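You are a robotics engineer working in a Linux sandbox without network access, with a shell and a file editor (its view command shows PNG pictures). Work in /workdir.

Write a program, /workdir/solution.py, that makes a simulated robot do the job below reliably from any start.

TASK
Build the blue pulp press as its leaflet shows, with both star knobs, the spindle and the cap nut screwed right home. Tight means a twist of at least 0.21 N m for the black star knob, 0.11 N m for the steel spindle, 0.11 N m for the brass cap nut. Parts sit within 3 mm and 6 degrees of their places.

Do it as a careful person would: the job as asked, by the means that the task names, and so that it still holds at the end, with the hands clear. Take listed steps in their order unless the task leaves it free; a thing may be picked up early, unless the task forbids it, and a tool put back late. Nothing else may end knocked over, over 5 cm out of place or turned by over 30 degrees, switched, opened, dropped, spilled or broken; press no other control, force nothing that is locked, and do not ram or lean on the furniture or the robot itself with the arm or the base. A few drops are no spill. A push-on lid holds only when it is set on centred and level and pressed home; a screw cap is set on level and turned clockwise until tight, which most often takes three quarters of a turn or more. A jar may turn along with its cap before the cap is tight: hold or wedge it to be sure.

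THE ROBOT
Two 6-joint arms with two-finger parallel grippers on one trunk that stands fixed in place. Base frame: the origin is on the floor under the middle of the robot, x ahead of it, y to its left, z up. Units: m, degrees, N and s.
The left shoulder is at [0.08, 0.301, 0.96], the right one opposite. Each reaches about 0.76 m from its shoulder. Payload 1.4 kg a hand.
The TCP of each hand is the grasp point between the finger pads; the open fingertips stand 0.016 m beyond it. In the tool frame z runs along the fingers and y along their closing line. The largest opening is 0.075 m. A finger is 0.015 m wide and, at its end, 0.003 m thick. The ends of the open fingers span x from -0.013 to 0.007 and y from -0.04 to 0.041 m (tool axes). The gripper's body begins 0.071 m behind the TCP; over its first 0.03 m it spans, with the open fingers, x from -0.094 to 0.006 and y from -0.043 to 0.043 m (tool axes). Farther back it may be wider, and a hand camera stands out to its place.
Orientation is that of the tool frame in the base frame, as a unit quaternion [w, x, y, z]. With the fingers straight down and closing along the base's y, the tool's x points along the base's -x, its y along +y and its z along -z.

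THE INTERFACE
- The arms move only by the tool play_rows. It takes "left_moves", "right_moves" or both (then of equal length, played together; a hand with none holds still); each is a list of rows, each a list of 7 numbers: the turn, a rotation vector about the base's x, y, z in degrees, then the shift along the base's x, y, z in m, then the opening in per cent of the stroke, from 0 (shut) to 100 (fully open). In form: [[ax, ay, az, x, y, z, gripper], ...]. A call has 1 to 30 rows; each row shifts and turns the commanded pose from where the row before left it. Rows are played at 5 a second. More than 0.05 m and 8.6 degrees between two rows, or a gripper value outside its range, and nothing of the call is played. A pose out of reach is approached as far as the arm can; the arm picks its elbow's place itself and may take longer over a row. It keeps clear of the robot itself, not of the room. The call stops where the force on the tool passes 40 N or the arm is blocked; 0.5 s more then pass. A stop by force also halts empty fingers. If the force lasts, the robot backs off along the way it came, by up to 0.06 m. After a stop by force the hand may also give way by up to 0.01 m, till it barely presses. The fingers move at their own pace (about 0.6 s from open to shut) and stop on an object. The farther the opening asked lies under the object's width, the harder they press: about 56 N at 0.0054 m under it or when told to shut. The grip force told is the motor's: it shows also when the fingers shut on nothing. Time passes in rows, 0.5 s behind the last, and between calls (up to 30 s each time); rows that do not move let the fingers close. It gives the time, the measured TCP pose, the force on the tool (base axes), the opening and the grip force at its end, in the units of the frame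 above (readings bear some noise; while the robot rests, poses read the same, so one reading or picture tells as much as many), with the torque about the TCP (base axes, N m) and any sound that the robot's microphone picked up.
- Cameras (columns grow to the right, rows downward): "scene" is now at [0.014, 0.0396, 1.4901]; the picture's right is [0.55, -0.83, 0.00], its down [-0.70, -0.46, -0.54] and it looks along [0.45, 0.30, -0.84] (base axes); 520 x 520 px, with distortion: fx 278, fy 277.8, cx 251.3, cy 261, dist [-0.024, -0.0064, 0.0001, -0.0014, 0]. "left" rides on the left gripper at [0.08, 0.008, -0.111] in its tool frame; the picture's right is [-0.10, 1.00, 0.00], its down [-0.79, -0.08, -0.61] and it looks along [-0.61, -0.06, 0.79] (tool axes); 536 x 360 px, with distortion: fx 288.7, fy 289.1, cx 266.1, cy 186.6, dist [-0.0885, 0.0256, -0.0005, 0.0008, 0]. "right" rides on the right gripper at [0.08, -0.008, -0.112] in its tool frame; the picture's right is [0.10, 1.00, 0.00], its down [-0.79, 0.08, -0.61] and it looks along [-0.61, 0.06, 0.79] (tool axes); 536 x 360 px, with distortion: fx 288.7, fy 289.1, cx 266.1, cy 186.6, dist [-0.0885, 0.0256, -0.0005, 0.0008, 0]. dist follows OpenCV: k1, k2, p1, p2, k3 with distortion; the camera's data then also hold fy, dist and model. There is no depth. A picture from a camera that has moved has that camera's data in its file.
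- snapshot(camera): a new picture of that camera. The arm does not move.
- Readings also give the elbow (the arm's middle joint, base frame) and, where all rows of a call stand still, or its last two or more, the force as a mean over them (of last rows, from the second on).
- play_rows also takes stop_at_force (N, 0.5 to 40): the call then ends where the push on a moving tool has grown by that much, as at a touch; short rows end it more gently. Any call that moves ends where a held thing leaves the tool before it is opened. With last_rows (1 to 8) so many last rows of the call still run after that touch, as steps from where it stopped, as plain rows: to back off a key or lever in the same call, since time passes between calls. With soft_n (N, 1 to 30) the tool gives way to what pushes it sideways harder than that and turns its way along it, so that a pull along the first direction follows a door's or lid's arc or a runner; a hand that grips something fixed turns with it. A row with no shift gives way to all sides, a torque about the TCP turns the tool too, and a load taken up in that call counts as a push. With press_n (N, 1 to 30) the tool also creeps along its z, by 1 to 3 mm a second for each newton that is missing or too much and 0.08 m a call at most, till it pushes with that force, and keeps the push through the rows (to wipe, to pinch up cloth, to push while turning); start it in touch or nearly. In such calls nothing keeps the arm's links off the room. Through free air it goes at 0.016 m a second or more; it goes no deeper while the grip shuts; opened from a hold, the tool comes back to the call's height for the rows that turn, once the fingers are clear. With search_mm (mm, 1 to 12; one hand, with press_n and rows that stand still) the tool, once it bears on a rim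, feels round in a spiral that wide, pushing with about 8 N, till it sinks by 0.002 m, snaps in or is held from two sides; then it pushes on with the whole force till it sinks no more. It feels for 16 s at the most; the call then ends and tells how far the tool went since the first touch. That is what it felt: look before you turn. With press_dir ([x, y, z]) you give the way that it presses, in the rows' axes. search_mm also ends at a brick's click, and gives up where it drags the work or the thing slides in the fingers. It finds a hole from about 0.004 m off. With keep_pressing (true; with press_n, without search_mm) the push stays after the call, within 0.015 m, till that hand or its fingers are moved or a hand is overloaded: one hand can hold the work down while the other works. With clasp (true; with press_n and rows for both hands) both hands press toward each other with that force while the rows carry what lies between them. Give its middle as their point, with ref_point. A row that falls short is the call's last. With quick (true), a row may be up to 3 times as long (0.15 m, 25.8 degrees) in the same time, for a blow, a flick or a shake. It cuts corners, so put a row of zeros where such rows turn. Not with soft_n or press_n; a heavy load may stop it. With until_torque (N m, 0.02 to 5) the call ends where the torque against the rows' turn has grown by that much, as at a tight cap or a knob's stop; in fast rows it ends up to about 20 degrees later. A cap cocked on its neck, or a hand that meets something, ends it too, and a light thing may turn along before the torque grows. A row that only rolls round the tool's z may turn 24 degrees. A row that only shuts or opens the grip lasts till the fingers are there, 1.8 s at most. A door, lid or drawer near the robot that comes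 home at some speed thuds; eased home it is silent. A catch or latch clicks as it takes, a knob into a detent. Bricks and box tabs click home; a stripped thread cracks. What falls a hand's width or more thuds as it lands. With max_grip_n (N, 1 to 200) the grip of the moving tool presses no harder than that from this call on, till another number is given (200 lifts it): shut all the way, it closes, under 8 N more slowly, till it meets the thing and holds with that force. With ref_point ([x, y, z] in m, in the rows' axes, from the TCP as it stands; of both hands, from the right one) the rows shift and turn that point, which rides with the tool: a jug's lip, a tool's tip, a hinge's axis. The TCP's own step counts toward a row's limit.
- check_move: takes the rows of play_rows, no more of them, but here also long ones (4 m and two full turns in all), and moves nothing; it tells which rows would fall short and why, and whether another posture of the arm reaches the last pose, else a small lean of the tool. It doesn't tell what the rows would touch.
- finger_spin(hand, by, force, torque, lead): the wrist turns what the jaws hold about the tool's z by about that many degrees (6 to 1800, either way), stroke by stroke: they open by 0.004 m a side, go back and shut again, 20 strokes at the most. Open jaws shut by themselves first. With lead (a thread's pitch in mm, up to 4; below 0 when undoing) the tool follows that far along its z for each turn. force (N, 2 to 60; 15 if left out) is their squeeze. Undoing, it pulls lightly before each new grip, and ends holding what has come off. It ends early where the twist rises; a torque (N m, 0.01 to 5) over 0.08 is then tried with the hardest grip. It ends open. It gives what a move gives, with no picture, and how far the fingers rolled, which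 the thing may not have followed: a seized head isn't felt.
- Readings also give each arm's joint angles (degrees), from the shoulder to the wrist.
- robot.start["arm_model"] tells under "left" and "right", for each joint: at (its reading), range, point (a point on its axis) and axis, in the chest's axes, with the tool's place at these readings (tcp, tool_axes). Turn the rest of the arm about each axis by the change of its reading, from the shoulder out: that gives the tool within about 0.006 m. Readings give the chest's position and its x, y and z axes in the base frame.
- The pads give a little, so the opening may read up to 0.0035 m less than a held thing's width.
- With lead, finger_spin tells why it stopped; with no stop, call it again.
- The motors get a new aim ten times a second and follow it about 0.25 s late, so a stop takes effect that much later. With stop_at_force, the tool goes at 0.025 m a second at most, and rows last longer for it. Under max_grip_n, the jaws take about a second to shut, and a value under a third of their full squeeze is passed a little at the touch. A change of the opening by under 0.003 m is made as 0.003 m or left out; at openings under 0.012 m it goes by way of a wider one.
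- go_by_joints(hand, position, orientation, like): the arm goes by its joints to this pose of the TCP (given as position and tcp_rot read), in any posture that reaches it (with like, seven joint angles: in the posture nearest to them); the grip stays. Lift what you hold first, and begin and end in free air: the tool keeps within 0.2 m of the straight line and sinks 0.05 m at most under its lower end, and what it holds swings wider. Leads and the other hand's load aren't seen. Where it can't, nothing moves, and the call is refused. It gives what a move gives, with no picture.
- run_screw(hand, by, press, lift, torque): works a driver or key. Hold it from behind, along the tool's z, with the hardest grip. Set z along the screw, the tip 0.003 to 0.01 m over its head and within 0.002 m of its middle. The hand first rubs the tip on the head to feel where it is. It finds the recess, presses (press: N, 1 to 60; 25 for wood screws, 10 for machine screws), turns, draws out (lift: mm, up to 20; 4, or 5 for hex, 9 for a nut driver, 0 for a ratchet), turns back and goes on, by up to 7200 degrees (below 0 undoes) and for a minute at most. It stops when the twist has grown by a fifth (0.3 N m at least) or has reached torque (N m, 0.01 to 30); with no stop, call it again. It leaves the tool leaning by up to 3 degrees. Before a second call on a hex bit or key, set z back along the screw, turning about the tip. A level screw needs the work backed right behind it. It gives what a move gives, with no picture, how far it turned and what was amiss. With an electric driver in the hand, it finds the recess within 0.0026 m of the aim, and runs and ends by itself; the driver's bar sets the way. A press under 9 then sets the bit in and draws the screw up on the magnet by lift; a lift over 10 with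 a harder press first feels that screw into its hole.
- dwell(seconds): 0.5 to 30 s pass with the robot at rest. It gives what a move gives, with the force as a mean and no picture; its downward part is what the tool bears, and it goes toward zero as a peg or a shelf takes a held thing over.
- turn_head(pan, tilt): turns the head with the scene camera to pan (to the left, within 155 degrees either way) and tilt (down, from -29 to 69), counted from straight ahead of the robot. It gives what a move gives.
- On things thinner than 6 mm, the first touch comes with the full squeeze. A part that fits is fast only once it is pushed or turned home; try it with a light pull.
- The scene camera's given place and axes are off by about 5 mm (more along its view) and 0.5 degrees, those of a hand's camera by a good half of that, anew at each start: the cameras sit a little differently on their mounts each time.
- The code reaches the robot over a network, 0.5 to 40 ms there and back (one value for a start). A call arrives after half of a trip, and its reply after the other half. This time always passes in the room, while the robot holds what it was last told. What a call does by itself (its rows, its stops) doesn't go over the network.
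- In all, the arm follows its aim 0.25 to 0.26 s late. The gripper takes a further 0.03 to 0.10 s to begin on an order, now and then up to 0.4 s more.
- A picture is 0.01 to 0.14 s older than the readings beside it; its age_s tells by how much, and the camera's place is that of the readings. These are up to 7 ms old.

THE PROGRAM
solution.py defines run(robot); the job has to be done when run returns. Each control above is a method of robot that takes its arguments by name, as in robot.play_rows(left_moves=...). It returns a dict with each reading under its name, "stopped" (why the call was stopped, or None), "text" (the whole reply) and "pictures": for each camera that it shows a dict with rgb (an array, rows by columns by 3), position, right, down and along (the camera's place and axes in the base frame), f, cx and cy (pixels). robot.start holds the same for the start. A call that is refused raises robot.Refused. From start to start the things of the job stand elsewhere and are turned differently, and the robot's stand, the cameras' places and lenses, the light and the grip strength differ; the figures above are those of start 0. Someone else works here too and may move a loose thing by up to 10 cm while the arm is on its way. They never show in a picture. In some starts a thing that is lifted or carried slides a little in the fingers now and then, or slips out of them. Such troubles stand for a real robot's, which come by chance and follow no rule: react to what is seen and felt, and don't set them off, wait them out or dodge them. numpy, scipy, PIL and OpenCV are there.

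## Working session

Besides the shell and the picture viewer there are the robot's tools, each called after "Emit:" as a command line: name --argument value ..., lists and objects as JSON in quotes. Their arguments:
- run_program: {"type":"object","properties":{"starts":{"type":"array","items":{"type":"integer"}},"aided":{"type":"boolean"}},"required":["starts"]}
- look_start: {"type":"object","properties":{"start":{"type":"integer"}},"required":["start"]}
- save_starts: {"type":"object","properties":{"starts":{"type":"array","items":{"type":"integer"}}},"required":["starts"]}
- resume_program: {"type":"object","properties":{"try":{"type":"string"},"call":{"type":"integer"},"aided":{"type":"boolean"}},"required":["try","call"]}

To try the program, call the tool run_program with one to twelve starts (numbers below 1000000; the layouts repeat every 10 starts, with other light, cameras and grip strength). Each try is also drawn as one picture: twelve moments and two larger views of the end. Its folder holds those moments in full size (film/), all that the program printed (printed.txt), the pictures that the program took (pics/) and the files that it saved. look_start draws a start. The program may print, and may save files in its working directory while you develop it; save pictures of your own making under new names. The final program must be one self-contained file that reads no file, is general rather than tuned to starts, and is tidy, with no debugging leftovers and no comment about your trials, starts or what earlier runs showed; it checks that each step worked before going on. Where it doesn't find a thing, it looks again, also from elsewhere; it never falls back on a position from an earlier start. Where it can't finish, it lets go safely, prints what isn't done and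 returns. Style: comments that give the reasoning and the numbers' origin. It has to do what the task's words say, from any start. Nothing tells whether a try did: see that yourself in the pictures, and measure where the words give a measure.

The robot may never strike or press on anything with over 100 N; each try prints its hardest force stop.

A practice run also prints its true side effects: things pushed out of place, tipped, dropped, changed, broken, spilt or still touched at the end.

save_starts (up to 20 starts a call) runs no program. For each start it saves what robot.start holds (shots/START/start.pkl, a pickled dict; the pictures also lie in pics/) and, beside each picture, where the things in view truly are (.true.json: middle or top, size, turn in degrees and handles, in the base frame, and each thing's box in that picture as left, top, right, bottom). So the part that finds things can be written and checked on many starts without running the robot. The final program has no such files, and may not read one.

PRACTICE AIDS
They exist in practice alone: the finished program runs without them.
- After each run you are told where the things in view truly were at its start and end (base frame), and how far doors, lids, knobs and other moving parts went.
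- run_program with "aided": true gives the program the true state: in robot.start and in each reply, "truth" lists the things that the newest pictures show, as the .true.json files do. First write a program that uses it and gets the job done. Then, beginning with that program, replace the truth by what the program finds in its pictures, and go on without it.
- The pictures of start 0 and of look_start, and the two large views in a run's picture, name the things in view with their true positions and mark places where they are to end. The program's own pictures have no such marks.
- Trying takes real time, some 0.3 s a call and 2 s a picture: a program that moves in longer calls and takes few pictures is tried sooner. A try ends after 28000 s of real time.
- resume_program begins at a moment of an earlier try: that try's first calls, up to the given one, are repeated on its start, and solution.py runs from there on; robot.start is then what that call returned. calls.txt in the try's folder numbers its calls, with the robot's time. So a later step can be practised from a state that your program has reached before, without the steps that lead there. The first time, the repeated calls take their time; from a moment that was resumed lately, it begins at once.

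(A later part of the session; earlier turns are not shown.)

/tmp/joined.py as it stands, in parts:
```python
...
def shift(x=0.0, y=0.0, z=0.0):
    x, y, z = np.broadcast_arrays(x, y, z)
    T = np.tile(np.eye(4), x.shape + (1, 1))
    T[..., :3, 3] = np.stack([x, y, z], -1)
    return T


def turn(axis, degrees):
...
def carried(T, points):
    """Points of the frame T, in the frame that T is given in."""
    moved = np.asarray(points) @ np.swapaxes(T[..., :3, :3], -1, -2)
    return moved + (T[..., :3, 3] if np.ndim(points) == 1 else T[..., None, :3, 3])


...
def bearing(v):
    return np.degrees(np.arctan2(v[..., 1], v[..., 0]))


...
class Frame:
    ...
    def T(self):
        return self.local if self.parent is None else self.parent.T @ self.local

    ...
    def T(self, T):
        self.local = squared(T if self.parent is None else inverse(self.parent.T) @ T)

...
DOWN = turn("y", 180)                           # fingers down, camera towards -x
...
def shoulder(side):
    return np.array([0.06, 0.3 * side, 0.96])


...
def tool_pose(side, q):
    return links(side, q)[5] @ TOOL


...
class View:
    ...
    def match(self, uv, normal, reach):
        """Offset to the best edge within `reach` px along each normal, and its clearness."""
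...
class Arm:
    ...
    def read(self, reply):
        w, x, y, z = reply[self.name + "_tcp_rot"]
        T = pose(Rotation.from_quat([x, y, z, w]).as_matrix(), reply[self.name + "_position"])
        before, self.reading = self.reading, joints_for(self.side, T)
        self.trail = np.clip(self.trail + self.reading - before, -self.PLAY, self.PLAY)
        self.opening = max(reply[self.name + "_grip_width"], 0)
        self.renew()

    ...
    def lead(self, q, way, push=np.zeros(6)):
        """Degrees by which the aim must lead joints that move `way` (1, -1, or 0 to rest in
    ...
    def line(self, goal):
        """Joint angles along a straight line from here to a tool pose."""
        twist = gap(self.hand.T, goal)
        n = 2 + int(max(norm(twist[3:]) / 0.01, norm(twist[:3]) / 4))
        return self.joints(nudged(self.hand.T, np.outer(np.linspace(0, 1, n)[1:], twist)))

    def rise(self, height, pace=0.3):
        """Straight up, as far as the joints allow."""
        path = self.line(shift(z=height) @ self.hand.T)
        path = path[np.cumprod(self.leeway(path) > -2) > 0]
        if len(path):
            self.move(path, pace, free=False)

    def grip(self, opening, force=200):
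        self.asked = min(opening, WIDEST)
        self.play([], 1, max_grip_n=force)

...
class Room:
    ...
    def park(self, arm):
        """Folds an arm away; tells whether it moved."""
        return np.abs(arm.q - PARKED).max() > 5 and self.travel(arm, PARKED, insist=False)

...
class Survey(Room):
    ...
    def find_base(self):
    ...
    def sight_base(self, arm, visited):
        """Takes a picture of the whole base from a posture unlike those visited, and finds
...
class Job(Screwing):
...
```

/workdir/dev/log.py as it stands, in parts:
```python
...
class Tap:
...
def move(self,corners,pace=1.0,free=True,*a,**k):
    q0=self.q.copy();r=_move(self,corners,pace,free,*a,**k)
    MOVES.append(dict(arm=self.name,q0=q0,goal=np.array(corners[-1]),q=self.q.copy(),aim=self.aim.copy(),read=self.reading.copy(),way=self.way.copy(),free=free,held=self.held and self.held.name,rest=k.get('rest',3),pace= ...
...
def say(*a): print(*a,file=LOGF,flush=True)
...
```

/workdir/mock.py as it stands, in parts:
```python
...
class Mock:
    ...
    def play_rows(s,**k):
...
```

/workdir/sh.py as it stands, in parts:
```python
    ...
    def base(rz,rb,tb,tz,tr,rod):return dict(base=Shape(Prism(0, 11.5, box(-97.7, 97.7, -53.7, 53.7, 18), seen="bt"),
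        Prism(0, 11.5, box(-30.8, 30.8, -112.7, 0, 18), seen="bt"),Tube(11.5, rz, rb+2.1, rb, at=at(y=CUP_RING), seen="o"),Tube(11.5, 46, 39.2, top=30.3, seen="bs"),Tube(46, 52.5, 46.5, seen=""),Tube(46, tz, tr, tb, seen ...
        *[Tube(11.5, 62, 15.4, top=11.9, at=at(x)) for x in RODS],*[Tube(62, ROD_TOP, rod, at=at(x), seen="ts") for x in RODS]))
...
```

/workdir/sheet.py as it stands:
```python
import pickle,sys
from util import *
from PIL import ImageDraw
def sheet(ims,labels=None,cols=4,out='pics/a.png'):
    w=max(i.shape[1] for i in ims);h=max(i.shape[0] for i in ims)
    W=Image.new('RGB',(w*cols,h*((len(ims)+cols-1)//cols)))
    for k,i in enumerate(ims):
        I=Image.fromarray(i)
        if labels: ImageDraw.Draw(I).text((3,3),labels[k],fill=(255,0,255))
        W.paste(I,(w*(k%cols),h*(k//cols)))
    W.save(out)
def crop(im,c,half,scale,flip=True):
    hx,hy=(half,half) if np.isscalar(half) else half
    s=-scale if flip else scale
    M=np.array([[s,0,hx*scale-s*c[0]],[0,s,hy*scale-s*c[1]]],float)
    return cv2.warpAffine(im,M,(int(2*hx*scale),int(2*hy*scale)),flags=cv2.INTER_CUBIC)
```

```bash
cd /workdir && cat src/80_handling.py src/85_screwing.py src/90_run.py; cat dev/log.py dev/t_go.py
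```

```text
# ------------------------------------------------------------------- taking and setting down

FAIR = np.array([2.5, 2.5, 3, 1.2 * MM, 1.2 * MM, 3 * MM])      # near enough for open fingers


def top(thing):
    return carried(thing.T, thing.shape.skin)[:, 2].max()


def height(thing, seat):
    return carried(inverse(seat.T), thing.T[:3, 3])[2]


def slack(part):
    """How well a part is lined up before it goes in. The yoke's eyes are 75 mm from its
    middle, so that 0.4 degrees of turn use up half of their play."""
    twist = {0: 8, 1: 2, 2: 0.4}[part.turns]
    return np.array([2, 2, twist, 0.45 * part.play * MM, 0.45 * part.play * MM, 2.5 * MM])


class Handling(Planner):

    def press(self):
        return [t for t in self.things if self.base in t.chain()]

    def eye_on(self, arm, thing, reach):
        """Finds, in a new picture, where a thing and its neighbours are from the hand.
        Returns the share of the thing's edges that it shows."""
        view = self.look(arm)
        others = [t for t in self.things if t is not thing and t.name not in ("leaflet", "spindle")
                  and norm(t.T[:3, 3] - thing.T[:3, 3]) < 0.2 + t.shape.radius]
        hunt([view], self.press() if thing.parent else [thing], self.things, arm.hand,
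             twist_grid(*[(sliding(axis, 1.5), reach) for axis in view.camera.T[:3, :2].T]))
        freedom = {t: spread((0, 0, 1), (2, 2, 0)) for t in others if t not in self.press()}
        freedom[arm.hand] = spread(0.4, 3)
        freedom[thing] = spread((0, 0, 5), (0.5, 0.5, 2) if thing.parent else (3, 3, 0))
        if thing.name == "knob":
            hunt([view], [thing], self.things, thing, twist_grid((turning(thing.T[:3, 2], 6), 6)))
        found = fit([view], [thing] + others, self.things, freedom, (6, 6, 4, 4, 3, 2, 2))[0]
        arm.believe()
        self.note("eye", view, others + [thing], found[thing])
        return found[thing]

    def surround(self, arm, thing, grasp, spin, spare):
        """Brings the open fingers down round a thing, along the plane of their pads."""
        def tool(rise):
            T = thing.T @ grasp.tool(spin)
            up = UP - T[2, 1] * T[:3, 1]
            return shift(*(rise * up / up[2])) @ T

        clear = max(top(thing) - carried(tool(0), PINCH)[2] + 0.018, 0.02)   # tips over its top
        arm.asked = grasp.gape(spare)
        rises = np.arange(clear + 0.03, 0.019, -0.01)
        hovers = arm.joints(np.array([tool(rise) for rise in rises]))
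        highest = np.minimum(arm.leeway(hovers), 3).argmax()
        clear = min(clear, rises[highest])
        self.travel(arm, hovers[highest])
        if self.eye_on(arm, thing, 6) < 0.3:
            raise Lost(thing, f"the {thing.name} is not where it was")
        arm.move(arm.line(tool(clear)), 0.5)
        if self.eye_on(arm, thing, 2) < 0.3:
            raise Lost(thing, f"the {thing.name} is not where it was")
        arm.trim(tool(clear), FAIR * [1, 1, 1, 1.5, 1.5, 2], PINCH, 5)
        arm.move(arm.line(tool(2 * MM)), 0.25)
        arm.trim(tool(0.5 * MM), np.r_[FAIR[:5], 1.2 * MM], PINCH, 6)

    def take(self, thing, carry):
        arm, grasp = carry.arm, carry.grasp
        self.surround(arm, thing, grasp, carry.spin, 0.018)
        arm.grip(0, PARTS[thing.name].squeeze)
        self.note("grip", gap(thing.T @ grasp.tool(carry.spin), arm.hand.T), arm.opening)
        if abs(arm.opening - (grasp.width - MM)) > 4 * MM:
            raise Lost(thing, f"the fingers missed the {thing.name}")
        rise = 0.05 if thing.parent is None else PARTS[thing.name].entry * MM + 0.03
        thing.attach(arm.hand)
        arm.held = thing
        # The pads have centred it and set it square to themselves.
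        planned, y = inverse(grasp.tool(carry.spin)), np.array([0, 1, 0])
        pivot = shift(*carried(inverse(planned), PINCH))
        off, axis = gap(planned @ pivot, thing.local @ pivot), planned[:3, 2] * (1 - y)
        off = np.r_[off[:3] * y + (off[:3] @ axis) * axis, off[3:] * (1 - y)]
        thing.local = nudged(planned @ pivot, off) @ inverse(pivot)
        arm.rise(rise, 0.4)
        self.check_hold(arm)

    def slip(self, arm, mm, degrees):
        """The freedom of a part between the pads: it may slide along them and swing about
        the closing line."""
        thing, (x, y, z) = arm.held, arm.hand.T[:3, :3].T
        pinch = carried(arm.hand.T, PINCH) - thing.T[:3, 3]
        spun = {"knob": 10, "dish": 2, "yoke": 1}.get(thing.name, 0)
        return np.array([sliding(x, mm), sliding(z, mm), turning(y, degrees, pinch),
                         sliding(y, 1 if thing.name == "knob" else 0.4), turning(x, 0.3, pinch),
                         turning(z, 0.3, pinch), turning(thing.T[:3, 2], spun)]).T

    def check_hold(self, arm):
        """Measures how the part lies in the fingers."""
        thing, view = arm.held, self.look(arm)
        A = self.slip(arm, 1, 1.5).T
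        hunt([view], [thing], [thing], thing, twist_grid(
            (A[0], 4), (A[1], 3), (A[2], 3), (A[6], 3 * (thing.name == "knob"))))
        found = fit([view], [thing], [thing], {thing: self.slip(arm, 1.5, 2)}, (6, 4, 4, 3, 2, 2))[0]
        self.note("hold", view, thing, found[thing])
        if found[thing] < 0.25:
            raise Mishap(f"the {thing.name} is not seen in the hand")

    def post_watcher(self, arm, point):
        """A hand's camera looks along its fingers and can't tell depth; so the other hand
        watches from the side. Returns the arms that have a view."""
        watcher, thing = self.other(arm), arm.held
        watcher.asked = WIDEST
        Q, cameras = self.vantages(watcher, point, 0.15, 0.36, 30000)
        eyes, own = cameras[:, :3, 3], carried(arm.hand.T, arm.mount[:3, 3]) - point
        skin = carried(thing.T, thing.shape.skin)
        P = np.r_[skin[::1 + len(skin) // 20], point + Tube.ring(0.02, 0)[0][::6]]
        hands, balls = self.in_the_way(watcher)
        known = [t for t in self.things if t is not thing] + [hands[1 + self.arms.index(arm)]]
        merit = self.share_in_view(watcher, cameras, P) ** 2 / norm(eyes - point)
        merit *= 0.1 + np.abs(np.sin(np.radians(bearing(eyes - point) - bearing(own))))
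        best = np.argsort(-merit)[:60]
        merit = [merit[k] * in_sight(P, eyes[k], known, balls).mean() ** 2 for k in best]
        for k in best[np.argsort(merit)[::-1][:3]]:
            if self.travel(watcher, Q[k], insist=False):
                return [arm, watcher]
        return [arm]

    def sight_press(self, arms, thing, freedom, reach):
        """Fits the hands and one part against the press, in new pictures. Returns the shares
        of the edges found of the press and of that part."""
        views = [self.look(arm) for arm in arms]
        press = [t for t in self.press() if t is not thing]
        for view in views if reach else ():
            hunt([view], press, self.things, view.camera.parent, twist_grid(
                *[(sliding(axis, 1.2), reach) for axis in view.camera.T[:3, :2].T]))
        free = {arm.hand: spread(0.4, 3) if reach else spread(0.2, 1.5) for arm in arms}
        free.update({t: spread((0, 0, 0.3), (0.3, 0.3, 0.3)) for t in press if t is not self.base})
        found, in_view, _ = fit(views, press + [thing], self.things, {**free, thing: freedom},
                                (6, 6, 4, 4, 3, 3, 2, 2))
        for arm in arms:
            arm.believe()
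        of_press = np.average([found[t] for t in press], weights=[in_view[t] for t in press])
        self.note("sight", views, press + [thing], (of_press, found[thing]))
        return of_press, found[thing]

    def sight_hold(self, arms, reach=0):
        thing = arms[0].held
        of_press, of_part = self.sight_press(arms, thing, self.slip(arms[0], 1.5, 2), reach)
        if of_press < 0.35:
            raise Lost(self.base, "the press is not where it was")
        if of_part < 0.35:
            self.check_hold(arms[0])

    def placing(self, carry, place):
        """The tool's pose that has the held part so high over a place, as it now lies in the
        fingers."""
        thing, turns = carry.arm.held, PARTS[carry.arm.held.name].turns
        turned = bearing((carry.grasp.tool(carry.spin_there) @ thing.local)[:3, 0])
        turned -= wrapped(turned, 360 / turns) if turns else 0
        return lambda rise: shift(z=rise) @ place.T @ turn("z", turned) @ inverse(thing.local)

    def set_down(self, carry):
        """Puts the held part on the table, aiming 5 mm under it to be sure of the touch."""
        arm, tool = carry.arm, self.placing(carry, Frame(carry.stop))
        self.travel(arm, arm.joints(tool(0.04)))
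        arm.move(arm.line(tool(0.008)), 0.3)
        arm.trim(tool(0.008), FAIR * [1, 1, 3, 3, 3, 1], PINCH, 4)
        arm.sink(0.013, PINCH)
        thing = self.release(arm, None, 0.04)
        thing.T = carry.stop @ turn("z", bearing((inverse(carry.stop) @ thing.T)[:3, 0]))

    def enter(self, arms, tool, seat):
        """Lines the held part up over its place and lowers it till its host guides it."""
        arm, thing = arms[0], arms[0].held
        part, hover = PARTS[thing.name], 4 * MM
        entry, free = part.entry * MM, (part.entry - part.thread) * MM
        aside = np.zeros(3)
        for _ in range(7):
            def poised():
                q = arm.joints(shift(*aside) @ tool(entry))
                return arm.pose(arm.sunk(q, -hover, thing.local[:3, 3]))

            for _ in range(3):
                if norm(gap(arm.hand.T, poised())[3:]) > 4 * MM:
                    arm.move([arm.joints(poised())], 0.15)
                left = arm.trim(poised(), slack(part), thing.local[:3, 3])
                self.sight_hold(arms)
                miss = gap(thing.T, poised() @ thing.local)
                self.note("miss", miss, left)
                if np.abs(miss / slack(part)).max() < 1.4:
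                    break
            over = height(thing, seat) - entry
            arm.sink(over + min(free + MM, 7 * MM), thing.local[:3, 3])
            depth = entry - height(thing, seat)
            self.note("depth", depth, gap(thing.T, seat.T))
            if depth > min(free - 1.5 * MM, 3.5 * MM):
                return
            arm.move([arm.sunk(arm.q, -hover - depth - 2 * MM, thing.local[:3, 3])], 0.15, free=False)
            # Should the pictures mislead, the next try is a little to one side.
            aside = np.r_[unit(self.dice.normal(size=2)), 0] * 0.6 * part.play * MM
        raise Mishap(f"the {thing.name} won't go in")

    def insert(self, carry, seat):
        arm, thing = carry.arm, carry.arm.held
        part, tool = PARTS[thing.name], self.placing(carry, seat)
        entry, rest = part.entry * MM, part.thread * MM
        self.travel(arm, arm.joints(tool(entry + 0.03)))
        arm.move(arm.line(tool(entry + 0.014)), 0.3)
        arms = self.post_watcher(arm, carried(seat.T, [0, 0, entry]))
        self.sight_hold(arms, 6)
        self.enter(arms, tool, seat)
        if height(thing, seat) > rest + 4 * MM:
            arm.move(arm.line(tool(rest + 2 * MM)), 0.2, free=False)
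        # Its guide leaves it some play, and the plays of a stack add up: so centre it.
        centred = tool(height(thing, seat))
        arm.trim(centred, FAIR * [1, 1, 1, 0.7, 0.7, 1], thing.local[:3, 3], 4)
        arm.sink(max(height(thing, seat) - rest, 0) + 2 * MM, thing.local[:3, 3])
        self.note("seat", gap(thing.T, seat.T))
        self.release(arm, self.base, np.clip(entry + 0.03, 0.04, 0.07))
        self.check_seat(arms, thing, seat, rest)

    def check_seat(self, arms, thing, seat, rise):
        """Makes sure that a part sits `rise` over its seat, with a margin on what the task allows."""
        spin = bearing((inverse(seat.T) @ thing.T)[:3, 0])
        thing.T = seat.T @ shift(z=rise) @ turn("z", spin)
        found = self.sight_press(arms, thing, spread((1.5, 1.5, 3), (1.5, 1.5, 2)), 2)[1]
        off, turns = gap(seat.T @ shift(z=rise), thing.T), PARTS[thing.name].turns
        spin = bearing((inverse(seat.T) @ thing.T)[:3, 0])
        self.note("set", thing.name, off[3:] * 1e3, lean(thing.T), spin, found)
        if found < 0.3:
            raise Lost(thing, f"the {thing.name} is not seen in its place")
        if (norm(off[3:5]) > 2.3 * MM or abs(off[5]) > (2 + 3 * (rise > 0)) * MM or lean(thing.T) > 4
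                or turns and abs(wrapped(spin, 360 / turns)) > 4.5):
            raise Mishap(f"the {thing.name} sits askew")
        thing.T = seat.T @ shift(*inverse(seat.T)[:3, :3] @ off[3:] * [1, 1, rise > 0]) @ shift(z=rise) @ turn("z", spin)

    def release(self, arm, parent, rise):
        thing = arm.held
        arm.relax()
        arm.grip(arm.opening + 0.01)
        arm.held = None
        thing.attach(parent)
        arm.rise(rise)
        return thing


# ------------------------------------------------------------------------------ screwing
# The tilted hand swings round the part's axis, lets go, swings back and grips again.

LIGHT_GRIP, FIRM_GRIP = 15, 45      # N; the first slips at about 0.2 N m and so can't strip a thread
DOWNWARD = np.array([0, 0, 0, 0, 0, -2.0])      # N, to let a thread catch


class Screwing(Handling):

    def screw(self, thing, seat):
        """Runs a part down in quick, light strokes, and tightens it in slow, firm ones."""
        part = PARTS[thing.name]
        arm, grasp, spins = self.plan_strokes(thing, seat)
        self.park(self.other(arm))
        self.surround(arm, thing, grasp, spins[0] - bearing((inverse(seat.T) @ thing.T)[:3, 0]), 0.014)

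        def path(spins, pitch=0):
            axis = pose(seat.T[:3, :3], thing.T[:3, 3])
            return arm.joints(axis @ shift(z=pitch * MM * (spins - spins[0]) / 360) @ grasp.tool(spins))

        bias, resisted, turned = np.zeros(6), False, 0
        for stroke in itertools.count():
            if turned > 360 * (part.thread / part.pitch + 4):
                raise Mishap(f"the {thing.name} turns and turns")
            firm = resisted or height(thing, seat) < 0.4 * part.pitch * MM
            arc = spins[:9] if firm else spins
            arm.grip(0, FIRM_GRIP if firm else LIGHT_GRIP)
            if abs(arm.opening - part.width * MM) > 5 * MM:
                raise Mishap(f"the fingers missed the {thing.name}")
            before, Q = arm.hand.T, path(arc, part.pitch)
            resisted = arm.move(Q, 0.33 if firm else 1.2, False, 0, DOWNWARD,
                                until_torque=part.tight + 0.08 if firm else 0.12)
            angle = -wrapped(bearing((arm.hand.T @ inverse(before))[:3, 0]))
            self.note("stroke", stroke, firm, resisted, angle, gap(arm.hand.T, arm.pose(Q[-1])), arm.opening, height(thing, seat))
            drop = min(part.pitch * MM * angle / 360, max(height(thing, seat), 0))
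            thing.T, turned = thing.T @ shift(z=-drop) @ turn("z", -angle), turned + max(angle, 30)
            arm.grip(grasp.gape(0.014))
            Q = path(np.linspace(spins[0] - angle, spins[0], len(arc)))
            arm.move(Q + np.outer(np.linspace(0, 1, len(Q)), bias), 1.2, False, 1)
            bias += 0.5 * (Q[-1] - arm.q).clip(-1, 1)
            self.note("back", gap(arm.hand.T, arm.pose(Q[-1])))
            if resisted or stroke % 3 == 0:
                arm.play([], 2)
                if self.eye_on(arm, thing, 1) < 0.25:
                    raise Lost(thing, f"the {thing.name} is no longer on its thread")
                self.note("high", gap(seat.T, thing.T))
            if firm and resisted and height(thing, seat) < 1.5 * MM:
                break
            ready = arm.pose(path(spins[:1])[0])
            if np.abs(gap(arm.hand.T, ready) / FAIR).max() > 2.2:
                arm.trim(ready, FAIR * [1, 1, 2, 1.6, 1.6, 0.6], PINCH, 4)
        arm.rise(0.045)
        self.check_seat([arm], thing, seat, 0)


# ------------------------------------------------------------------------------- the job

class Job(Screwing):

    def __init__(self, robot):
        super().__init__(robot)
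        self.placed, self.started, self.missing, self.carry = [], [], [], None

    def build(self):
        hosts = {"base": self.base}
        for name, part in PARTS.items():
            # Of two like parts, each goes to the rod on its own side.
            alike = sorted(self.named(name), key=lambda t: t.T[:3, 3] @ self.base.T[:3, 0])
            if self.lacking(name):
                raise Mishap(f"a {name} is nowhere to be seen")
            for thing, place in zip(alike, part.seats):
                self.mount(thing, Frame(place, hosts[part.host]))
                self.placed.append(name)
                hosts[name] = thing

    def mount(self, thing, seat):
        """Gets one part to its seat, starting afresh after each mishap."""
        trouble, self.setbacks = None, 0
        for _ in range(12):
            try:
                if trouble:
                    self.recover(seat)
                    trouble = None
                if self.advance(thing, seat):
                    return
            except Mishap as mishap:
                trouble, self.setbacks = mishap, self.setbacks + 1
                print(f"{mishap}; trying again".capitalize())
                self.note("mishap", mishap)
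                if isinstance(mishap, Lost) and mishap.thing not in self.missing:
                    self.missing.append(mishap.thing)
        raise Mishap(f"the {thing.name} could not be fitted")

    def advance(self, thing, seat):
        """One carry, and the screwing if it was the last. Tells whether the part is home."""
        if thing not in self.started:
            self.carry = self.plan(thing, seat)
            if self.carry is None:
                raise Mishap(f"no hand gets at the {thing.name}")
            self.park(self.other(self.carry.arm))
            self.take(thing, self.carry)
            if self.carry.stop is not None:
                self.set_down(self.carry)
                return False
            self.insert(self.carry, seat)
            self.started.append(thing)
        if PARTS[thing.name].thread:
            self.screw(thing, seat)
        return True

    def recover(self, seat):
        """Frees the hands, and looks for whatever is not where it was thought to be."""
        for arm in self.arms:
            thing, rise = arm.held, 0.04
            if thing and arm.opening < 0.5 * self.carry.grasp.width:
                thing.attach(None)
                arm.held = None
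                self.missing += [thing] * (thing not in self.missing)
            elif thing and norm(gap(thing.T, seat.T)[3:5]) < 0.02:
                rise = max(PARTS[thing.name].entry * MM + 0.02 - height(thing, seat), 0.01)
            if not arm.held and arm.asked == 0:
                arm.grip(arm.opening + 0.012)
            if self.clearance(arm, arm.q[None], arm.riders())[0] < ROOMY - MM:
                arm.rise(rise)
        for arm in self.arms:
            if arm.held:
                self.park(self.other(arm))
                self.check_hold(arm)
                aside = self.plan(arm.held, seat, self.carry)
                if aside is None:
                    raise Mishap(f"there is no room to put the {arm.held.name} down")
                self.set_down(aside)
        while self.missing:
            thing = self.missing[0]
            self.find_again(thing)
            self.started = [t for t in self.started if t is not thing]
            self.missing.pop(0)

    def finish(self):
        for arm in self.arms:
            self.park(arm)


def run(robot):
    job = Job(robot)
    try:
        job.survey()
        job.build()
    except (Mishap, robot.Refused) as trouble:
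        print(f"Gave up: {trouble}")
    job.finish()
import pickle, time, traceback, re, resource
np.set_printoptions(suppress=True,precision=2,linewidth=170)
class Tap:
    def __init__(s,robot):
        s.r=robot;s.start=robot.start;s.Refused=robot.Refused;s.calls=[];s.truth={};s.last=robot.start;s.t0=time.time();s.note(robot.start)
    def note(s,r):
        T=r.get('truth') or []
        s.now=T
        for t in T: s.truth[(t['name'],tuple(np.round(t['centre'],3)))]=t
    def __getattr__(s,n):
        if n.startswith('__'): raise AttributeError(n)
        f=getattr(s.r,n)
        def g(**k):
            r=f(**k);s.note(r)
            if 't' in r and 'left_position' in r:s.last=r
            s.calls.append((n,k,{a:b for a,b in r.items() if a not in('pictures',)}))
            odd=[l for l in r.get('text','').split('\n') if re.search('sound|heard|thud|crack|click',l)]
            if r.get('stopped') or odd: say('   !',n,r.get('stopped'),odd,r.get('sound'),[(r.get(a+'_moment'),r.get(a+'_ft_force')) for a in SIDES if a+'_moves' in k])
            return r
        return g
    def __reduce__(s): return (dict,())
MOVES=[]
_move=Arm.move
def move(self,corners,pace=1.0,free=True,*a,**k):
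    q0=self.q.copy();r=_move(self,corners,pace,free,*a,**k)
    MOVES.append(dict(arm=self.name,q0=q0,goal=np.array(corners[-1]),q=self.q.copy(),aim=self.aim.copy(),read=self.reading.copy(),way=self.way.copy(),free=free,held=self.held and self.held.name,rest=k.get('rest',3),pace=pace));return r
Arm.move=move
def _gs(s): return {k:v for k,v in s.__dict__.items() if k!='slope'}
def _ss(s,d): s.__dict__.update(d);s.slope=slopes(s.rgb)
View.__getstate__=_gs;View.__setstate__=_ss
class Pk(pickle.Pickler):
    def persistent_id(s,o):
        if isinstance(o,Shape):
            for k,v in SHAPES.items():
                if v is o:return 'S'+k
        if o is TRUNK:return 'T'
        if isinstance(o,Tap):return 'R'
    def reducer_override(s,o):
        if isinstance(o,type) and o.__name__ in globals() and globals()[o.__name__] is o and o.__module__==Shape.__module__: return (eval,("__import__('builtins').SOL['%s']"%o.__name__,))
        return NotImplemented
import builtins;builtins.SOL=globals()
def dump(o,f):
    with open(f,'wb') as h: Pk(h).dump(o)
LOGF=open('dev.txt','w')
def say(*a): print(*a,file=LOGF,flush=True)
import os
os.makedirs('my',exist_ok=True)
def overlay(v,subjects,things,sc=2,gamma=0.8):
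    im=cv2.resize((255*(v.rgb/255.)**gamma).astype(np.uint8),None,fx=sc,fy=sc,interpolation=cv2.INTER_CUBIC)
    for t in subjects:
        P,uv,n,sh=v.edges(t,things)
        if not len(P):continue
        d,w=v.match(uv,n,2)
        for p,ok in zip(uv,(abs(d)<1)&(w>0.1)):
            x,y=((p+.5)*sc-.5).round().astype(int);im[y:y+2,x:x+2]=(0,255,0) if ok else (255,0,0)
    return im
NOTE=[0]
def fmt(x):
    if isinstance(x,np.ndarray) and x.shape==(6,): return str((x*[1,1,1,1e3,1e3,1e3]).round(1))
    if isinstance(x,(float,np.floating)): return '%.4f'%x if abs(x)<.1 else '%.2f'%x
    if isinstance(x,(tuple,list)): return ' '.join(map(fmt,x))
    return str(x)
def note(s,kind,*a):
    if a and (isinstance(a[0],View) or isinstance(a[0],list) and isinstance(a[0][0],View)):
        V=a[0] if isinstance(a[0],list) else [a[0]];S=a[1] if isinstance(a[1],list) else [a[1]];NOTE[0]+=1
        for i,v in enumerate(V): cv2.imwrite('my/%03d_%d.jpg'%(NOTE[0],i),overlay(v,S,s.things)[:,:,::-1])
        dump(dict(kind=kind,views=V,subjects=S,things=s.things,truth=s.robot.now,arms=s.arms),'my/%03d.pkl'%NOTE[0])
        a=('#%d'%NOTE[0],)+a[2:]
        if S[-1].parent in [x.hand for x in s.arms] and S[-1].name in PARTS: a+=('inhand',(carried(S[-1].local,[0,0,PARTS[S[-1].name].pinch*MM])*1e3).round(1),np.degrees(np.arctan2(-S[-1].local[0,2],-S[-1].local[2,2])).round(1))
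    say('[%d]'%(len(s.robot.calls)+s.robot.base),kind,fmt(a))
Room.note=note
Tap.base=0
_trim=Arm.trim
def trim(s,goal,slack,point=np.zeros(3),*aa,**k):
    o=[];p=s.play
    def play(*a,**k):
        p(*a,**k);o.append((gap(s.hand.T@shift(*point),goal@shift(*point))[3:]*1e3).round(1).tolist())
    o.append((gap(s.hand.T@shift(*point),goal@shift(*point))[3:]*1e3).round(1).tolist())
    s.play=play
    try: r=_trim(s,goal,slack,point,*aa,**k)
    finally: del s.play
    say('   trim',str(o[:-1]).replace(' ','').replace('],[',' '),'rot',gap(s.hand.T,goal)[:3].round(1));return r
Arm.trim=trim
def checkpoint(s,tag):
    n=len(s.robot.calls)+s.robot.base;dump(s,'my/at%d.pkl'%n);say('== checkpoint',tag,n,'t',s.robot.last['t'],'wall',round(time.time()-s.robot.t0),'cpu',round(time.process_time()),'MB',resource.getrusage(0).ru_maxrss//1000)
class Up(pickle.Unpickler):
    def persistent_load(s,k): return SHAPES[k[1:]] if k[0]=='S' else TRUNK if k=='T' else s.R
def restore(R,f):
    u=Up(open(f,'rb'));u.R=R;R.base=int(f.split('/at')[1][:-4]);return u.load()
def truth_of(s,name):
    return [(t['centre'],t.get('yaw'),t.get('tilt')) for t in s.robot.now if t['name'].endswith(name)]
START=int(os.getcwd().split('start')[-1].split('/')[0]) if 'start' in os.getcwd() else -1
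say('start',START,os.getcwd())
def true_pose(s,name):
    """truth of the newest pictures, in the program's frame"""
    T=list(s.robot.truth.values());b=[t for t in T if t['name'].endswith('base')][-1];t=[t for t in T if t['name'].endswith(name)][-1]
    TB=shift(*b['centre'][:2],.74)@turn('z',b['yaw']+0.)@at(y=29.5);c=np.array(t['centre'])
    P=shift(*c)@turn('z',t.get('yaw',0)+0.)@turn('y',-t['tilt'])@at(z=-43)
    return s.base.T@inverse(TB)@P
_mount=Job.mount
def mount(s,thing,seat):
    _mount(s,thing,seat);say('   truth',truth_of(s,thing.name));checkpoint(s,thing.name)
Job.mount=mount
class Done(Exception):pass
def stress(s,thing,seat,levels):
    arm,grasp,spins=s.plan_strokes(thing,seat)
    s.park(s.other(arm))
    s.surround(arm,thing,grasp,spins[0]-bearing((inverse(seat.T)@thing.T)[:3,0]),0.014)
    axis=pose(seat.T[:3,:3],thing.T[:3,3]);arm.grip(0,56);T0=arm.hand.T;k=arm.name
    for a in levels:
        q=arm.joints(axis@grasp.tool(spins[0]-a));arm.play(arm.aims_along([q]),3);r=s.robot.last
        say('   stress',a,'turned',round(-bearing((arm.hand.T@inverse(T0))[:3,0]),1),'M',r[k+'_moment'],'F',r[k+'_ft_force'],'lag',(q-arm.q).round(1),'w',arm.opening)
    arm.relax();arm.grip(grasp.gape(.014));s.eye_on(arm,thing,1);say('   truth',truth_of(s,thing.name),truth_of(s,'base'));arm.rise(.045)
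_screw=Screwing.screw
def screw(s,thing,seat):
    _screw(s,thing,seat);say('   truth',truth_of(s,thing.name))
    if thing.name=='knob' and s.placed.count('knob')==1 and START%10 in (2,9):
        stress(s,thing,seat,np.arange(1,17,1.5));raise Done()
Screwing.screw=screw
def run(robot):
    R=Tap(robot);s=None
    try:
        s=Job(R);V=s.survey()
        dump(dict(s=s,V=V,truth=list(R.truth.values()),moves=MOVES),'log.pkl');checkpoint(s,'survey')
        say([(t.name,t.T[:3,3].round(3).tolist()) for t in s.things])
        s.build()
    except Done:pass
    except Exception: say(traceback.format_exc())
    try: s.finish()
    except Exception: say(traceback.format_exc())
    dump(dict(moves=MOVES,calls=R.calls),'calls.pkl')
```

```bash
cd /workdir && cat ed.py build.py a3.py; ls runs | tail -15; ls runs/020_start30 | head -20; grep -h "checkpoint" runs/020_start3[0136]/dev.txt | cut -c1-110; nproc; free -g
```

```text
def sub(f,a,b,n=1):
    import glob
    f=glob.glob('/workdir/src/'+f+'*')[0] if f[0].isdigit() else '/workdir/'+f
    s=open(f).read();assert s.count(a)==n,(f,a,s.count(a));open(f,'w').write(s.replace(a,b))
"""build.py [dev file ...]: joins src/ (and dev files) into solution.py"""
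import glob,sys,os
def source(): return ''.join(open(f).read() for f in sorted(glob.glob('/workdir/src/*.py')))
if __name__=='__main__':
    s=source()+''.join('\n\n'+open(f).read() for f in sys.argv[1:])
    compile(s,'solution.py','exec');open('/workdir/solution.py','w').write(s);print(len(s.split('\n')),'lines')
from off import *
import collections,re
for s in range(30,40):
    d=load('runs/020_start%d/calls.pkl'%s);C=collections.OrderedDict()
    for i,(n,k,r) in enumerate(d['calls']):
        if n!='play_rows':continue
        t=r['text'].split('\n')
        for l in t:
            if re.match(r'(t|left_\w+|right_\w+|left_joint angles|right_joint angles|chest \w+|head pan, tilt|truth)\b.*:',l) and len(l.split(':')[0])<22: continue
            C.setdefault(re.sub(r'-?[\d.]+','N',l)[:230],[]).append(i)
    print(s)
    for k,v in C.items(): print('   ',len(v),v[:8],k)
    if s==30: print(r.keys())
019_start25
019_start26
019_start27
019_start28
019_start29
020_start30
020_start31
020_start32
020_start33
020_start34
020_start35
020_start36
020_start37
020_start38
020_start39
calls.pkl
calls.txt
dev.txt
film
film.png
log.pkl
my
pics
printed.txt
solution.py
== checkpoint survey 82 t 273.3 wall 510 cpu 104 MB 431
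== checkpoint cup 292 t 603.0 wall 863 cpu 118 MB 431
== checkpoint dish 417 t 800.0 wall 1138 cpu 132 MB 431
== checkpoint disc 465 t 876.0 wall 1247 cpu 138 MB 431
== checkpoint basket 508 t 948.1 wall 1357 cpu 143 MB 431
== checkpoint ram 557 t 1027.1 wall 1490 cpu 149 MB 431
== checkpoint pillar 591 t 1089.7 wall 1615 cpu 153 MB 431
== checkpoint pillar 637 t 1163.2 wall 1743 cpu 158 MB 431
== checkpoint yoke 690 t 1245.1 wall 1905 cpu 163 MB 431
== checkpoint knob 1747 t 3261.6 wall 8086 cpu 259 MB 431
== checkpoint knob 1968 t 3731.7 wall 9315 cpu 283 MB 431
    _mount(s,thing,seat);say('   truth',truth_of(s,thing.name));checkpoint(s,thing.name)
== checkpoint survey 65 t 226.6 wall 447 cpu 86 MB 390
== checkpoint cup 108 t 293.3 wall 534 cpu 89 MB 390
== checkpoint dish 251 t 520.8 wall 878 cpu 113 MB 390
== checkpoint disc 305 t 598.4 wall 983 cpu 118 MB 390
== checkpoint basket 347 t 665.4 wall 1073 cpu 123 MB 390
== checkpoint ram 425 t 774.6 wall 1241 cpu 130 MB 390
== checkpoint pillar 688 t 1164.7 wall 1989 cpu 153 MB 390
== checkpoint pillar 845 t 1395.4 wall 2441 cpu 166 MB 390
== checkpoint yoke 891 t 1466.9 wall 2565 cpu 171 MB 390
== checkpoint knob 1123 t 1953.5 wall 3914 cpu 184 MB 390
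== checkpoint knob 1359 t 2449.9 wall 5350 cpu 208 MB 390
    _mount(s,thing,seat);say('   truth',truth_of(s,thing.name));checkpoint(s,thing.name)
== checkpoint survey 66 t 223.7 wall 432 cpu 87 MB 391
== checkpoint cup 101 t 283.0 wall 511 cpu 90 MB 391
== checkpoint dish 135 t 341.9 wall 589 cpu 95 MB 391
== checkpoint disc 171 t 401.0 wall 670 cpu 100 MB 391
== checkpoint basket 220 t 473.8 wall 783 cpu 107 MB 391
== checkpoint ram 269 t 545.4 wall 887 cpu 113 MB 391
== checkpoint pillar 315 t 616.7 wall 1011 cpu 117 MB 391
== checkpoint pillar 380 t 708.0 wall 1161 cpu 123 MB 391
== checkpoint yoke 439 t 795.8 wall 1343 cpu 128 MB 391
== checkpoint knob 734 t 1424.7 wall 3385 cpu 145 MB 391
== checkpoint knob 1008 t 1994.1 wall 4980 cpu 167 MB 391
    _mount(s,thing,seat);say('   truth',truth_of(s,thing.name));checkpoint(s,thing.name)
== checkpoint survey 55 t 185.5 wall 401 cpu 74 MB 388
== checkpoint cup 88 t 241.8 wall 483 cpu 79 MB 388
== checkpoint dish 128 t 309.0 wall 575 cpu 84 MB 388
== checkpoint disc 167 t 371.5 wall 664 cpu 89 MB 388
== checkpoint basket 219 t 446.6 wall 770 cpu 97 MB 388
== checkpoint ram 254 t 508.8 wall 850 cpu 102 MB 388
== checkpoint pillar 298 t 577.5 wall 974 cpu 106 MB 388
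== checkpoint pillar 546 t 942.6 wall 1620 cpu 129 MB 388
== checkpoint yoke 605 t 1022.3 wall 1753 cpu 135 MB 388
== checkpoint knob 1248 t 1991.5 wall 4372 cpu 176 MB 388
== checkpoint knob 1655 t 2675.5 wall 6435 cpu 216 MB 388
    _mount(s,thing,seat);say('   truth',truth_of(s,thing.name));checkpoint(s,thing.name)
2
               total        used        free      shared  buff/cache   available
Mem:               3           0           3           0           0           3
Swap:              0           0           0
```

```bash
cd /workdir && python3 a3.py 2>&1 | cut -c1-260 | head -40; cat off.py v.py v2.py | cut -c1-220
```

```text
30
    1768 [0, 3, 5, 7, 9, 11, 13, 15] left joints allow a turn about the tool's z of: [N, N]
    64 [1, 16, 18, 20, 22, 24, 26, 28] right joints allow a turn about the tool's z of: [N, N]
    1 [11] left hand out of reach, approached as far as the arm can: row N (row N: the arm would meet the robot's body; short by N m and N degrees)
    6 [240, 1442, 1490, 1589, 1648, 1658] stopped in row N (left hand): the held thing left the tool; the commanded pose is now the measured one
    97 [787, 797, 807, 813, 851, 866, 879, 889] stopped in row N (left hand): the torque grew by the amount asked; the commanded pose is now the measured one
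    55 [2136, 2137, 2138, 2139, 2141, 2142, 2144, 2145] stops so far: N, the hardest at N N
    3 [2136, 2153, 2187] stopped in row N (left hand): the force on the tool passed its limit at N N (the readings are from after the stop); the commanded pose is now the measured one
dict_keys(['stopped', 'text', 't', 'left_position', 'left_tcp_rot', 'left_ft_force', 'left_moment', 'left_grip_width', 'left_gripper_force', 'left_joint angles', 'left_elbow', 'right_position', 'right_tcp_rot', 'right_ft_force', 'right_moment', 'right_grip_wid
31
    265 [0, 3, 5, 6, 8, 9, 11, 12] left joints allow a turn about the tool's z of: [N, N]
    989 [1, 19, 21, 22, 24, 26, 28, 30] right joints allow a turn about the tool's z of: [N, N]
    17 [944, 965, 1005, 1036, 1057, 1084, 1100, 1116] stopped in row N (right hand): the torque grew by the amount asked; the commanded pose is now the measured one
    5 [952, 1001, 1045, 1048, 1051] right hand out of reach, approached as far as the arm can: row N (row N: joint N at its end (N is at the shoulder); short by N m and N degrees)
32
    255 [0, 3, 5, 7, 9, 11, 13, 15] left joints allow a turn about the tool's z of: [N, N]
    671 [1, 17, 19, 20, 22, 23, 25, 27] right joints allow a turn about the tool's z of: [N, N]
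    3 [826, 842, 860] stopped in row N (left hand): the torque grew by the amount asked; the commanded pose is now the measured one
    5 [832, 835, 836, 855, 866] left hand out of reach, approached as far as the arm can: row N (row N: the arm can't take that pose from this posture; short by N m and N degrees)
    7 [938, 940, 943, 947, 951, 954, 955] right hand out of reach, approached as far as the arm can: row N (row N: the arm can't take that pose from this posture; short by N m and N degrees)
    5 [958, 959, 960, 962, 965] right hand out of reach, approached as far as the arm can: row N (row N: the arm is stretched; short by N m and N degrees)
    2 [979, 982] right hand out of reach, approached as far as the arm can: row N (row N: joint N at its end (N is at the shoulder); short by N m and N degrees)
    165 [981, 982, 983, 984, 986, 987, 989, 990] stops so far: N, the hardest at N N
    1 [981] stopped in row N (right hand): the force on the tool passed its limit at N N (the readings are from after the stop); the commanded pose is now the measured one
    1 [1159] heard: thud, thud, thud, thud
    1 [1162] stopped in row N (right hand): the arm was blocked; the commanded pose is now the measured one
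    1 [1163] stopped in row N (right hand): the held thing left the tool; the commanded pose is now the measured one
33
    400 [0, 3, 5, 7, 9, 11, 13, 15] left joints allow a turn about the tool's z of: [N, N]
    431 [1, 16, 18, 20, 21, 23, 25, 27] right joints allow a turn about the tool's z of: [N, N]
    14 [518, 538, 564, 579, 595, 601, 612, 618] stopped in row N (left hand): the torque grew by the amount asked; the commanded pose is now the measured one
    1 [546] left hand out of reach, approached as far as the arm can: row N (row N: joint N at its end (N is at the shoulder); short by N m and N degrees)
    6 [842, 908, 939, 967, 978, 1001] stopped in row N (right hand): the torque grew by the amount asked; the commanded pose is now the measured one
    1 [866] right hand out of reach, approached as far as the arm can: row N (row N: joint N at its end (N is at the shoulder); short by N m and N degrees)
34
    651 [0, 3, 5, 7, 9, 11, 13, 15] left joints allow a turn about the tool's z of: [N, N]
    254 [1, 16, 18, 20, 21, 23, 25, 27] right joints allow a turn about the tool's z of: [N, N]
    7 [656, 667, 808, 839, 890, 913, 934] stopped in row N (left hand): the torque grew by the amount asked; the commanded pose is now the measured one
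    6 [727, 815, 848, 922, 943, 956] left hand out of reach, approached as far as the arm can: row N (row N: joint N at its end (N is at the shoulder); short by N m and N degrees)
    1 [787] stopped in row N (left hand): the held thing left the tool; the commanded pose is now the measured one
"""offline helpers: from off import *"""
import sys,types,pickle,json,glob,time,os
import build
_m=types.ModuleType('solution');sys.modules['solution']=_m
open('/tmp/joined.py','w').write(build.source())
exec(compile(build.source(),'/tmp/joined.py','exec'),_m.__dict__)
globals().update({k:v for k,v in _m.__dict__.items() if not k.startswith('__')})
from sheet import sheet,crop
np.set_printoptions(suppress=True,precision=2,linewidth=170)
class Still:
    def __init__(s,n): s.start=pickle.load(open(f'/workdir/shots/{n}/start.pkl','rb'))
    def snapshot(s,camera): return s.start
def true_things(T):
    out=[]
    for t in T:
        n=t['name'].split()[-1]
        if n not in SHAPES: continue
        c=np.array(t['centre']);Y=turn('z',t.get('yaw',0)+0.)
        if n=='spindle' and t.get('tilt',0)>30: P=shift(*c)@Y@turn('y',-t['tilt'])@at(z=-43)
        else:
            z=t['foot_top_z'][0] if 'foot_top_z' in t else c[2]-SHAPES[n].centre[2]
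            P=shift(c[0],c[1],z)@Y@at(y={'base':29.5,'dish':14}.get(n,0))
        out.append(Thing(n,SHAPES[n],P))
    return out
def shot_truth(n):
    th={}
    for c in ['scene','left','right']:
        for t in json.load(open(f'/workdir/shots/{n}/pics/000_{c}.true.json'))['things']: th[(t['name'],tuple(t['centre']))]=t
    return list(th.values())
def overlay(v,subjects,things,sc=2,gamma=0.75,box=None):
    im=cv2.resize((255*(v.rgb/255.)**gamma).astype(np.uint8),None,fx=sc,fy=sc,interpolation=cv2.INTER_CUBIC)
    for t in subjects:
        P,uv,n,sh=v.edges(t,things)
        if not len(P):continue
        d,w=v.match(uv,n,2)
        for p,ok in zip(uv,(abs(d)<1)&(w>0.1)):
            x,y=((p+.5)*sc-.5).round().astype(int);im[y:y+1+(sc>2),x:x+1+(sc>2)]=(0,255,0) if ok else (255,0,0)
    if box is not None:
        c=((v.project(box[0])+.5)*sc).astype(int);h=int(box[1]*sc);im=cv2.getRectSubPix(im,(2*h,2*h),(float(c[0]),float(c[1])))
    return im
import builtins;builtins.SOL=_m.__dict__
def _ss(s,d): s.__dict__.update(d);s.slope=slopes(s.rgb)
View.__setstate__=_ss
class Up(pickle.Unpickler):
    def persistent_load(s,k): return SHAPES[k[1:]] if k[0]=='S' else TRUNK if k=='T' else None
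def load(f): return Up(open(f,'rb')).load()
"""v.py rundir id[:i] ... [-c cols] [-z]: sheet of noted overlays, cropped round the subject"""
import sys
from off import *
a=sys.argv[1:];d=glob.glob('runs/'+a[0])[0];ims=[];lab=[];H=int(os.environ.get('H',90));sc=int(os.environ.get('S',2))
for k in a[1:]:
    n=int(k.split(':')[0]);N=load(d+'/my/%03d.pkl'%n);t=N['subjects'][-1]
    for i,v in enumerate(N['views']):
        if ':' in k and int(k.split(':')[1])!=i:continue
        ims.append(overlay(v,[] if os.environ.get('RAW') else N['subjects'],N['things'],sc,0.8,(carried(t.T,t.shape.centre),H) if H else None));lab.append('%d:%d %s'%(n,i,N['kind']))
sheet(ims,lab,int(os.environ.get('C',min(len(ims),4))))
"""v2.py run id... : crops round the lower end of the held part, raw and overlay"""
import sys
from off import *
a=sys.argv[1:];d=glob.glob('runs/'+a[0])[0];ims=[];lab=[];H=int(os.environ.get('H',32));sc=int(os.environ.get('S',5))
for k in a[1:]:
    n=int(k);N=load(d+'/my/%03d.pkl'%n);t=N['subjects'][-1]
    for i,v in enumerate(N['views']):
        for S in ([],N['subjects']):
            ims.append(overlay(v,S,N['things'],sc,0.8,(carried(t.T,np.array(eval(os.environ.get("P","0,0,0")))*MM),H)));lab.append('%d:%d %.0f'%(n,i,norm(v.eye-t.T[:3,3])*1e3))
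sheet(ims,lab,4)
```

```bash
cd /workdir
cat > dev/t_sync.py <<'E'
def brief(r): return [l for l in r['text'].split('\n') if not re.match(r'(t|left_\w+|right_\w+|left_joint angles|right_joint angles|chest \w+|head pan, tilt|truth)\b.*:',l) or len(l.split(':')[0])>=22]
def rebase(R,arm,tag,like=True):
    aim=arm.reading+arm.lead(arm.q,np.zeros(6));T=tool_pose(arm.side,aim);t=R.last['t'];q0=arm.reading.copy();w=time.time()
    x,y,z,ww=Rotation.from_matrix(T[:3,:3]).as_quat()
    try:
        r=R.go_by_joints(hand=arm.name,position=T[:3,3].tolist(),orientation=[ww,x,y,z],**(dict(like=R.last[arm.name+'_joint angles']) if like else {}))
        arm.read(r);arm.aim=aim;say(tag,'ok dt',round(r['t']-t,2),'wall',round(time.time()-w,1),'moved',(arm.reading-q0).round(2),brief(r),'w',arm.opening)
    except R.Refused as e: say(tag,'refused',e)
def probe(arm,tag):
    q=arm.q.copy();L=arm.learnt.copy()
    arm.move([q+3],0.5,free=False);a=q+3-arm.q;arm.move([q],0.5,free=False);b=q-arm.q
    say(tag,'miss up',a.round(2),'down',b.round(2),'mean',((a+b)/2).round(2))
def run(robot):
    R=Tap(robot);s=Job(R)
    try:
        for a in s.arms: s.park(a)
        s.find_base();arm=s.arms[0];s.sight_base(arm,[])
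        say('check',R.check_move(left_moves=[[0,0,0,0,0,0,100]])['text'][:600])
        say('check',R.check_move(left_moves=[[0,0,0,1.,0,0,100]])['text'][:900])
        probe(arm,'first');probe(arm,'second')
        rebase(R,arm,'free');probe(arm,'after rebase')
        arm.read(R.play_rows(left_moves=[[0,0,4,0.0,0.01,0.02,100]]));probe(arm,'desynced')
        rebase(R,arm,'free2');probe(arm,'after rebase');rebase(R,arm,'nolike',False);probe(arm,'after rebase')
        # zero-length stop
        try: r=R.play_rows(left_moves=[[0,0,0,0,0,0.0002,100]],stop_at_force=0.5);say('tiny',brief(r));arm.read(r)
        except R.Refused as e: say(e)
        # low over the table
        s.surveyed=True;p=carried(s.base.T,[-0.02,-0.17,0]);T=shift(*p)@turn('z',bearing(p-shoulder(1)))@turn('y',-20.)@DOWN
        arm.move(arm.line(shift(z=.2)@T),.6)
        for h in (.08,.05,.03):
            arm.move(arm.line(shift(z=h)@T),.4);rebase(R,arm,'table %.2f'%h)
        arm.rise(.2)
        # fingers round a rod
        p=carried(s.base.T,[-0.075,0,0.176]);T=shift(*p)@turn('z',bearing(p-shoulder(1)))@turn('y',-35.)@DOWN
        arm.move(arm.line(shift(z=.08)@T),.6)
        for h in (.04,.0):
            arm.move(arm.line(shift(z=h)@T),.4);rebase(R,arm,'rod %.2f'%h)
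        arm.rise(.08);arm.grip(0,15);rebase(R,arm,'shut');arm.grip(.03);rebase(R,arm,'part')
        # out of reach
        q=arm.q.copy();q[3]=92;arm.move([q],.5,free=False);say(brief(R.last),arm.q-arm.offset);q[3]=70;arm.move([q],.5,free=False);probe(arm,'after limit');rebase(R,arm,'limit');probe(arm,'after rebase')
    except Exception: say(traceback.format_exc())
E
python3 build.py dev/log.py dev/t_sync.py
```

```text
2347 lines
```

Emit:
run_program --starts '[3]' --aided true

```text
start 3: the program ran to its end; ended at 100 s after 49 calls; force stops 0; side effects: none; picture: runs/021_start3/film.png
truly, at the start (base frame, m): white drip cup middle [0.509, 0.188, 0.756], turned -80.0 degrees; steel juice dish middle [0.394, 0.116, 0.751], turned -161.0 degrees; white drain disc middle [0.34, -0.103, 0.747], turned -6.0 degrees; steel press basket middle [0.524, 0.086, 0.77], turned -90.0 degrees; wooden ram middle [0.626, 0.243, 0.77], turned -139.0 degrees; steel pillar middle [0.349, -0.176, 0.78], turned -95.0 degrees; steel pillar middle [0.61, -0.304, 0.78], turned 170.0 degrees; blue yoke middle [0.353, -0.386, 0.751], turned -87.0 degrees; red hand wheel middle [0.661, -0.38, 0.752], turned -15.0 degrees; black star knob middle [0.412, -0.342, 0.75], turned -84.0 degrees; black star knob middle [0.497, -0.388, 0.75], turned -163.0 degrees; steel spindle middle [0.522, -0.238, 0.762], turned 27.0 degrees; brass cap nut middle [0.48, -0.458, 0.75], turned -127.0 degrees; green bottle middle [0.346, 0.374, 0.78], turned -110.0 degrees; orange bottle middle [0.382, 0.31, 0.78], turned -103.0 degrees; purple bottle middle [0.418, 0.374, 0.78], turned -96.0 degrees
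truly, at the end (base frame, m): white drip cup middle [0.509, 0.188, 0.756], turned -80.0 degrees; steel juice dish middle [0.394, 0.116, 0.751], turned -161.0 degrees; white drain disc middle [0.34, -0.103, 0.747], turned -6.0 degrees; steel press basket middle [0.524, 0.086, 0.77], turned -90.0 degrees; wooden ram middle [0.626, 0.243, 0.77], turned -139.0 degrees; steel pillar middle [0.349, -0.176, 0.78], turned -95.0 degrees; steel pillar middle [0.61, -0.304, 0.78], turned 170.0 degrees; blue yoke middle [0.353, -0.386, 0.751], turned -87.0 degrees; red hand wheel middle [0.661, -0.38, 0.752], turned -15.0 degrees; black star knob middle [0.412, -0.342, 0.75], turned -84.0 degrees; black star knob middle [0.497, -0.388, 0.75], turned -163.0 degrees; steel spindle middle [0.522, -0.238, 0.762], turned 27.0 degrees; brass cap nut middle [0.48, -0.458, 0.75], turned -127.0 degrees; blue press base middle [0.481, -0.07, 0.828], turned -90.0 degrees; leaflet middle [0.75, -0.07, 0.873], turned -90.0 degrees; wooden parts holder middle [0.505, -0.23, 0.763], turned -90.0 degrees
```

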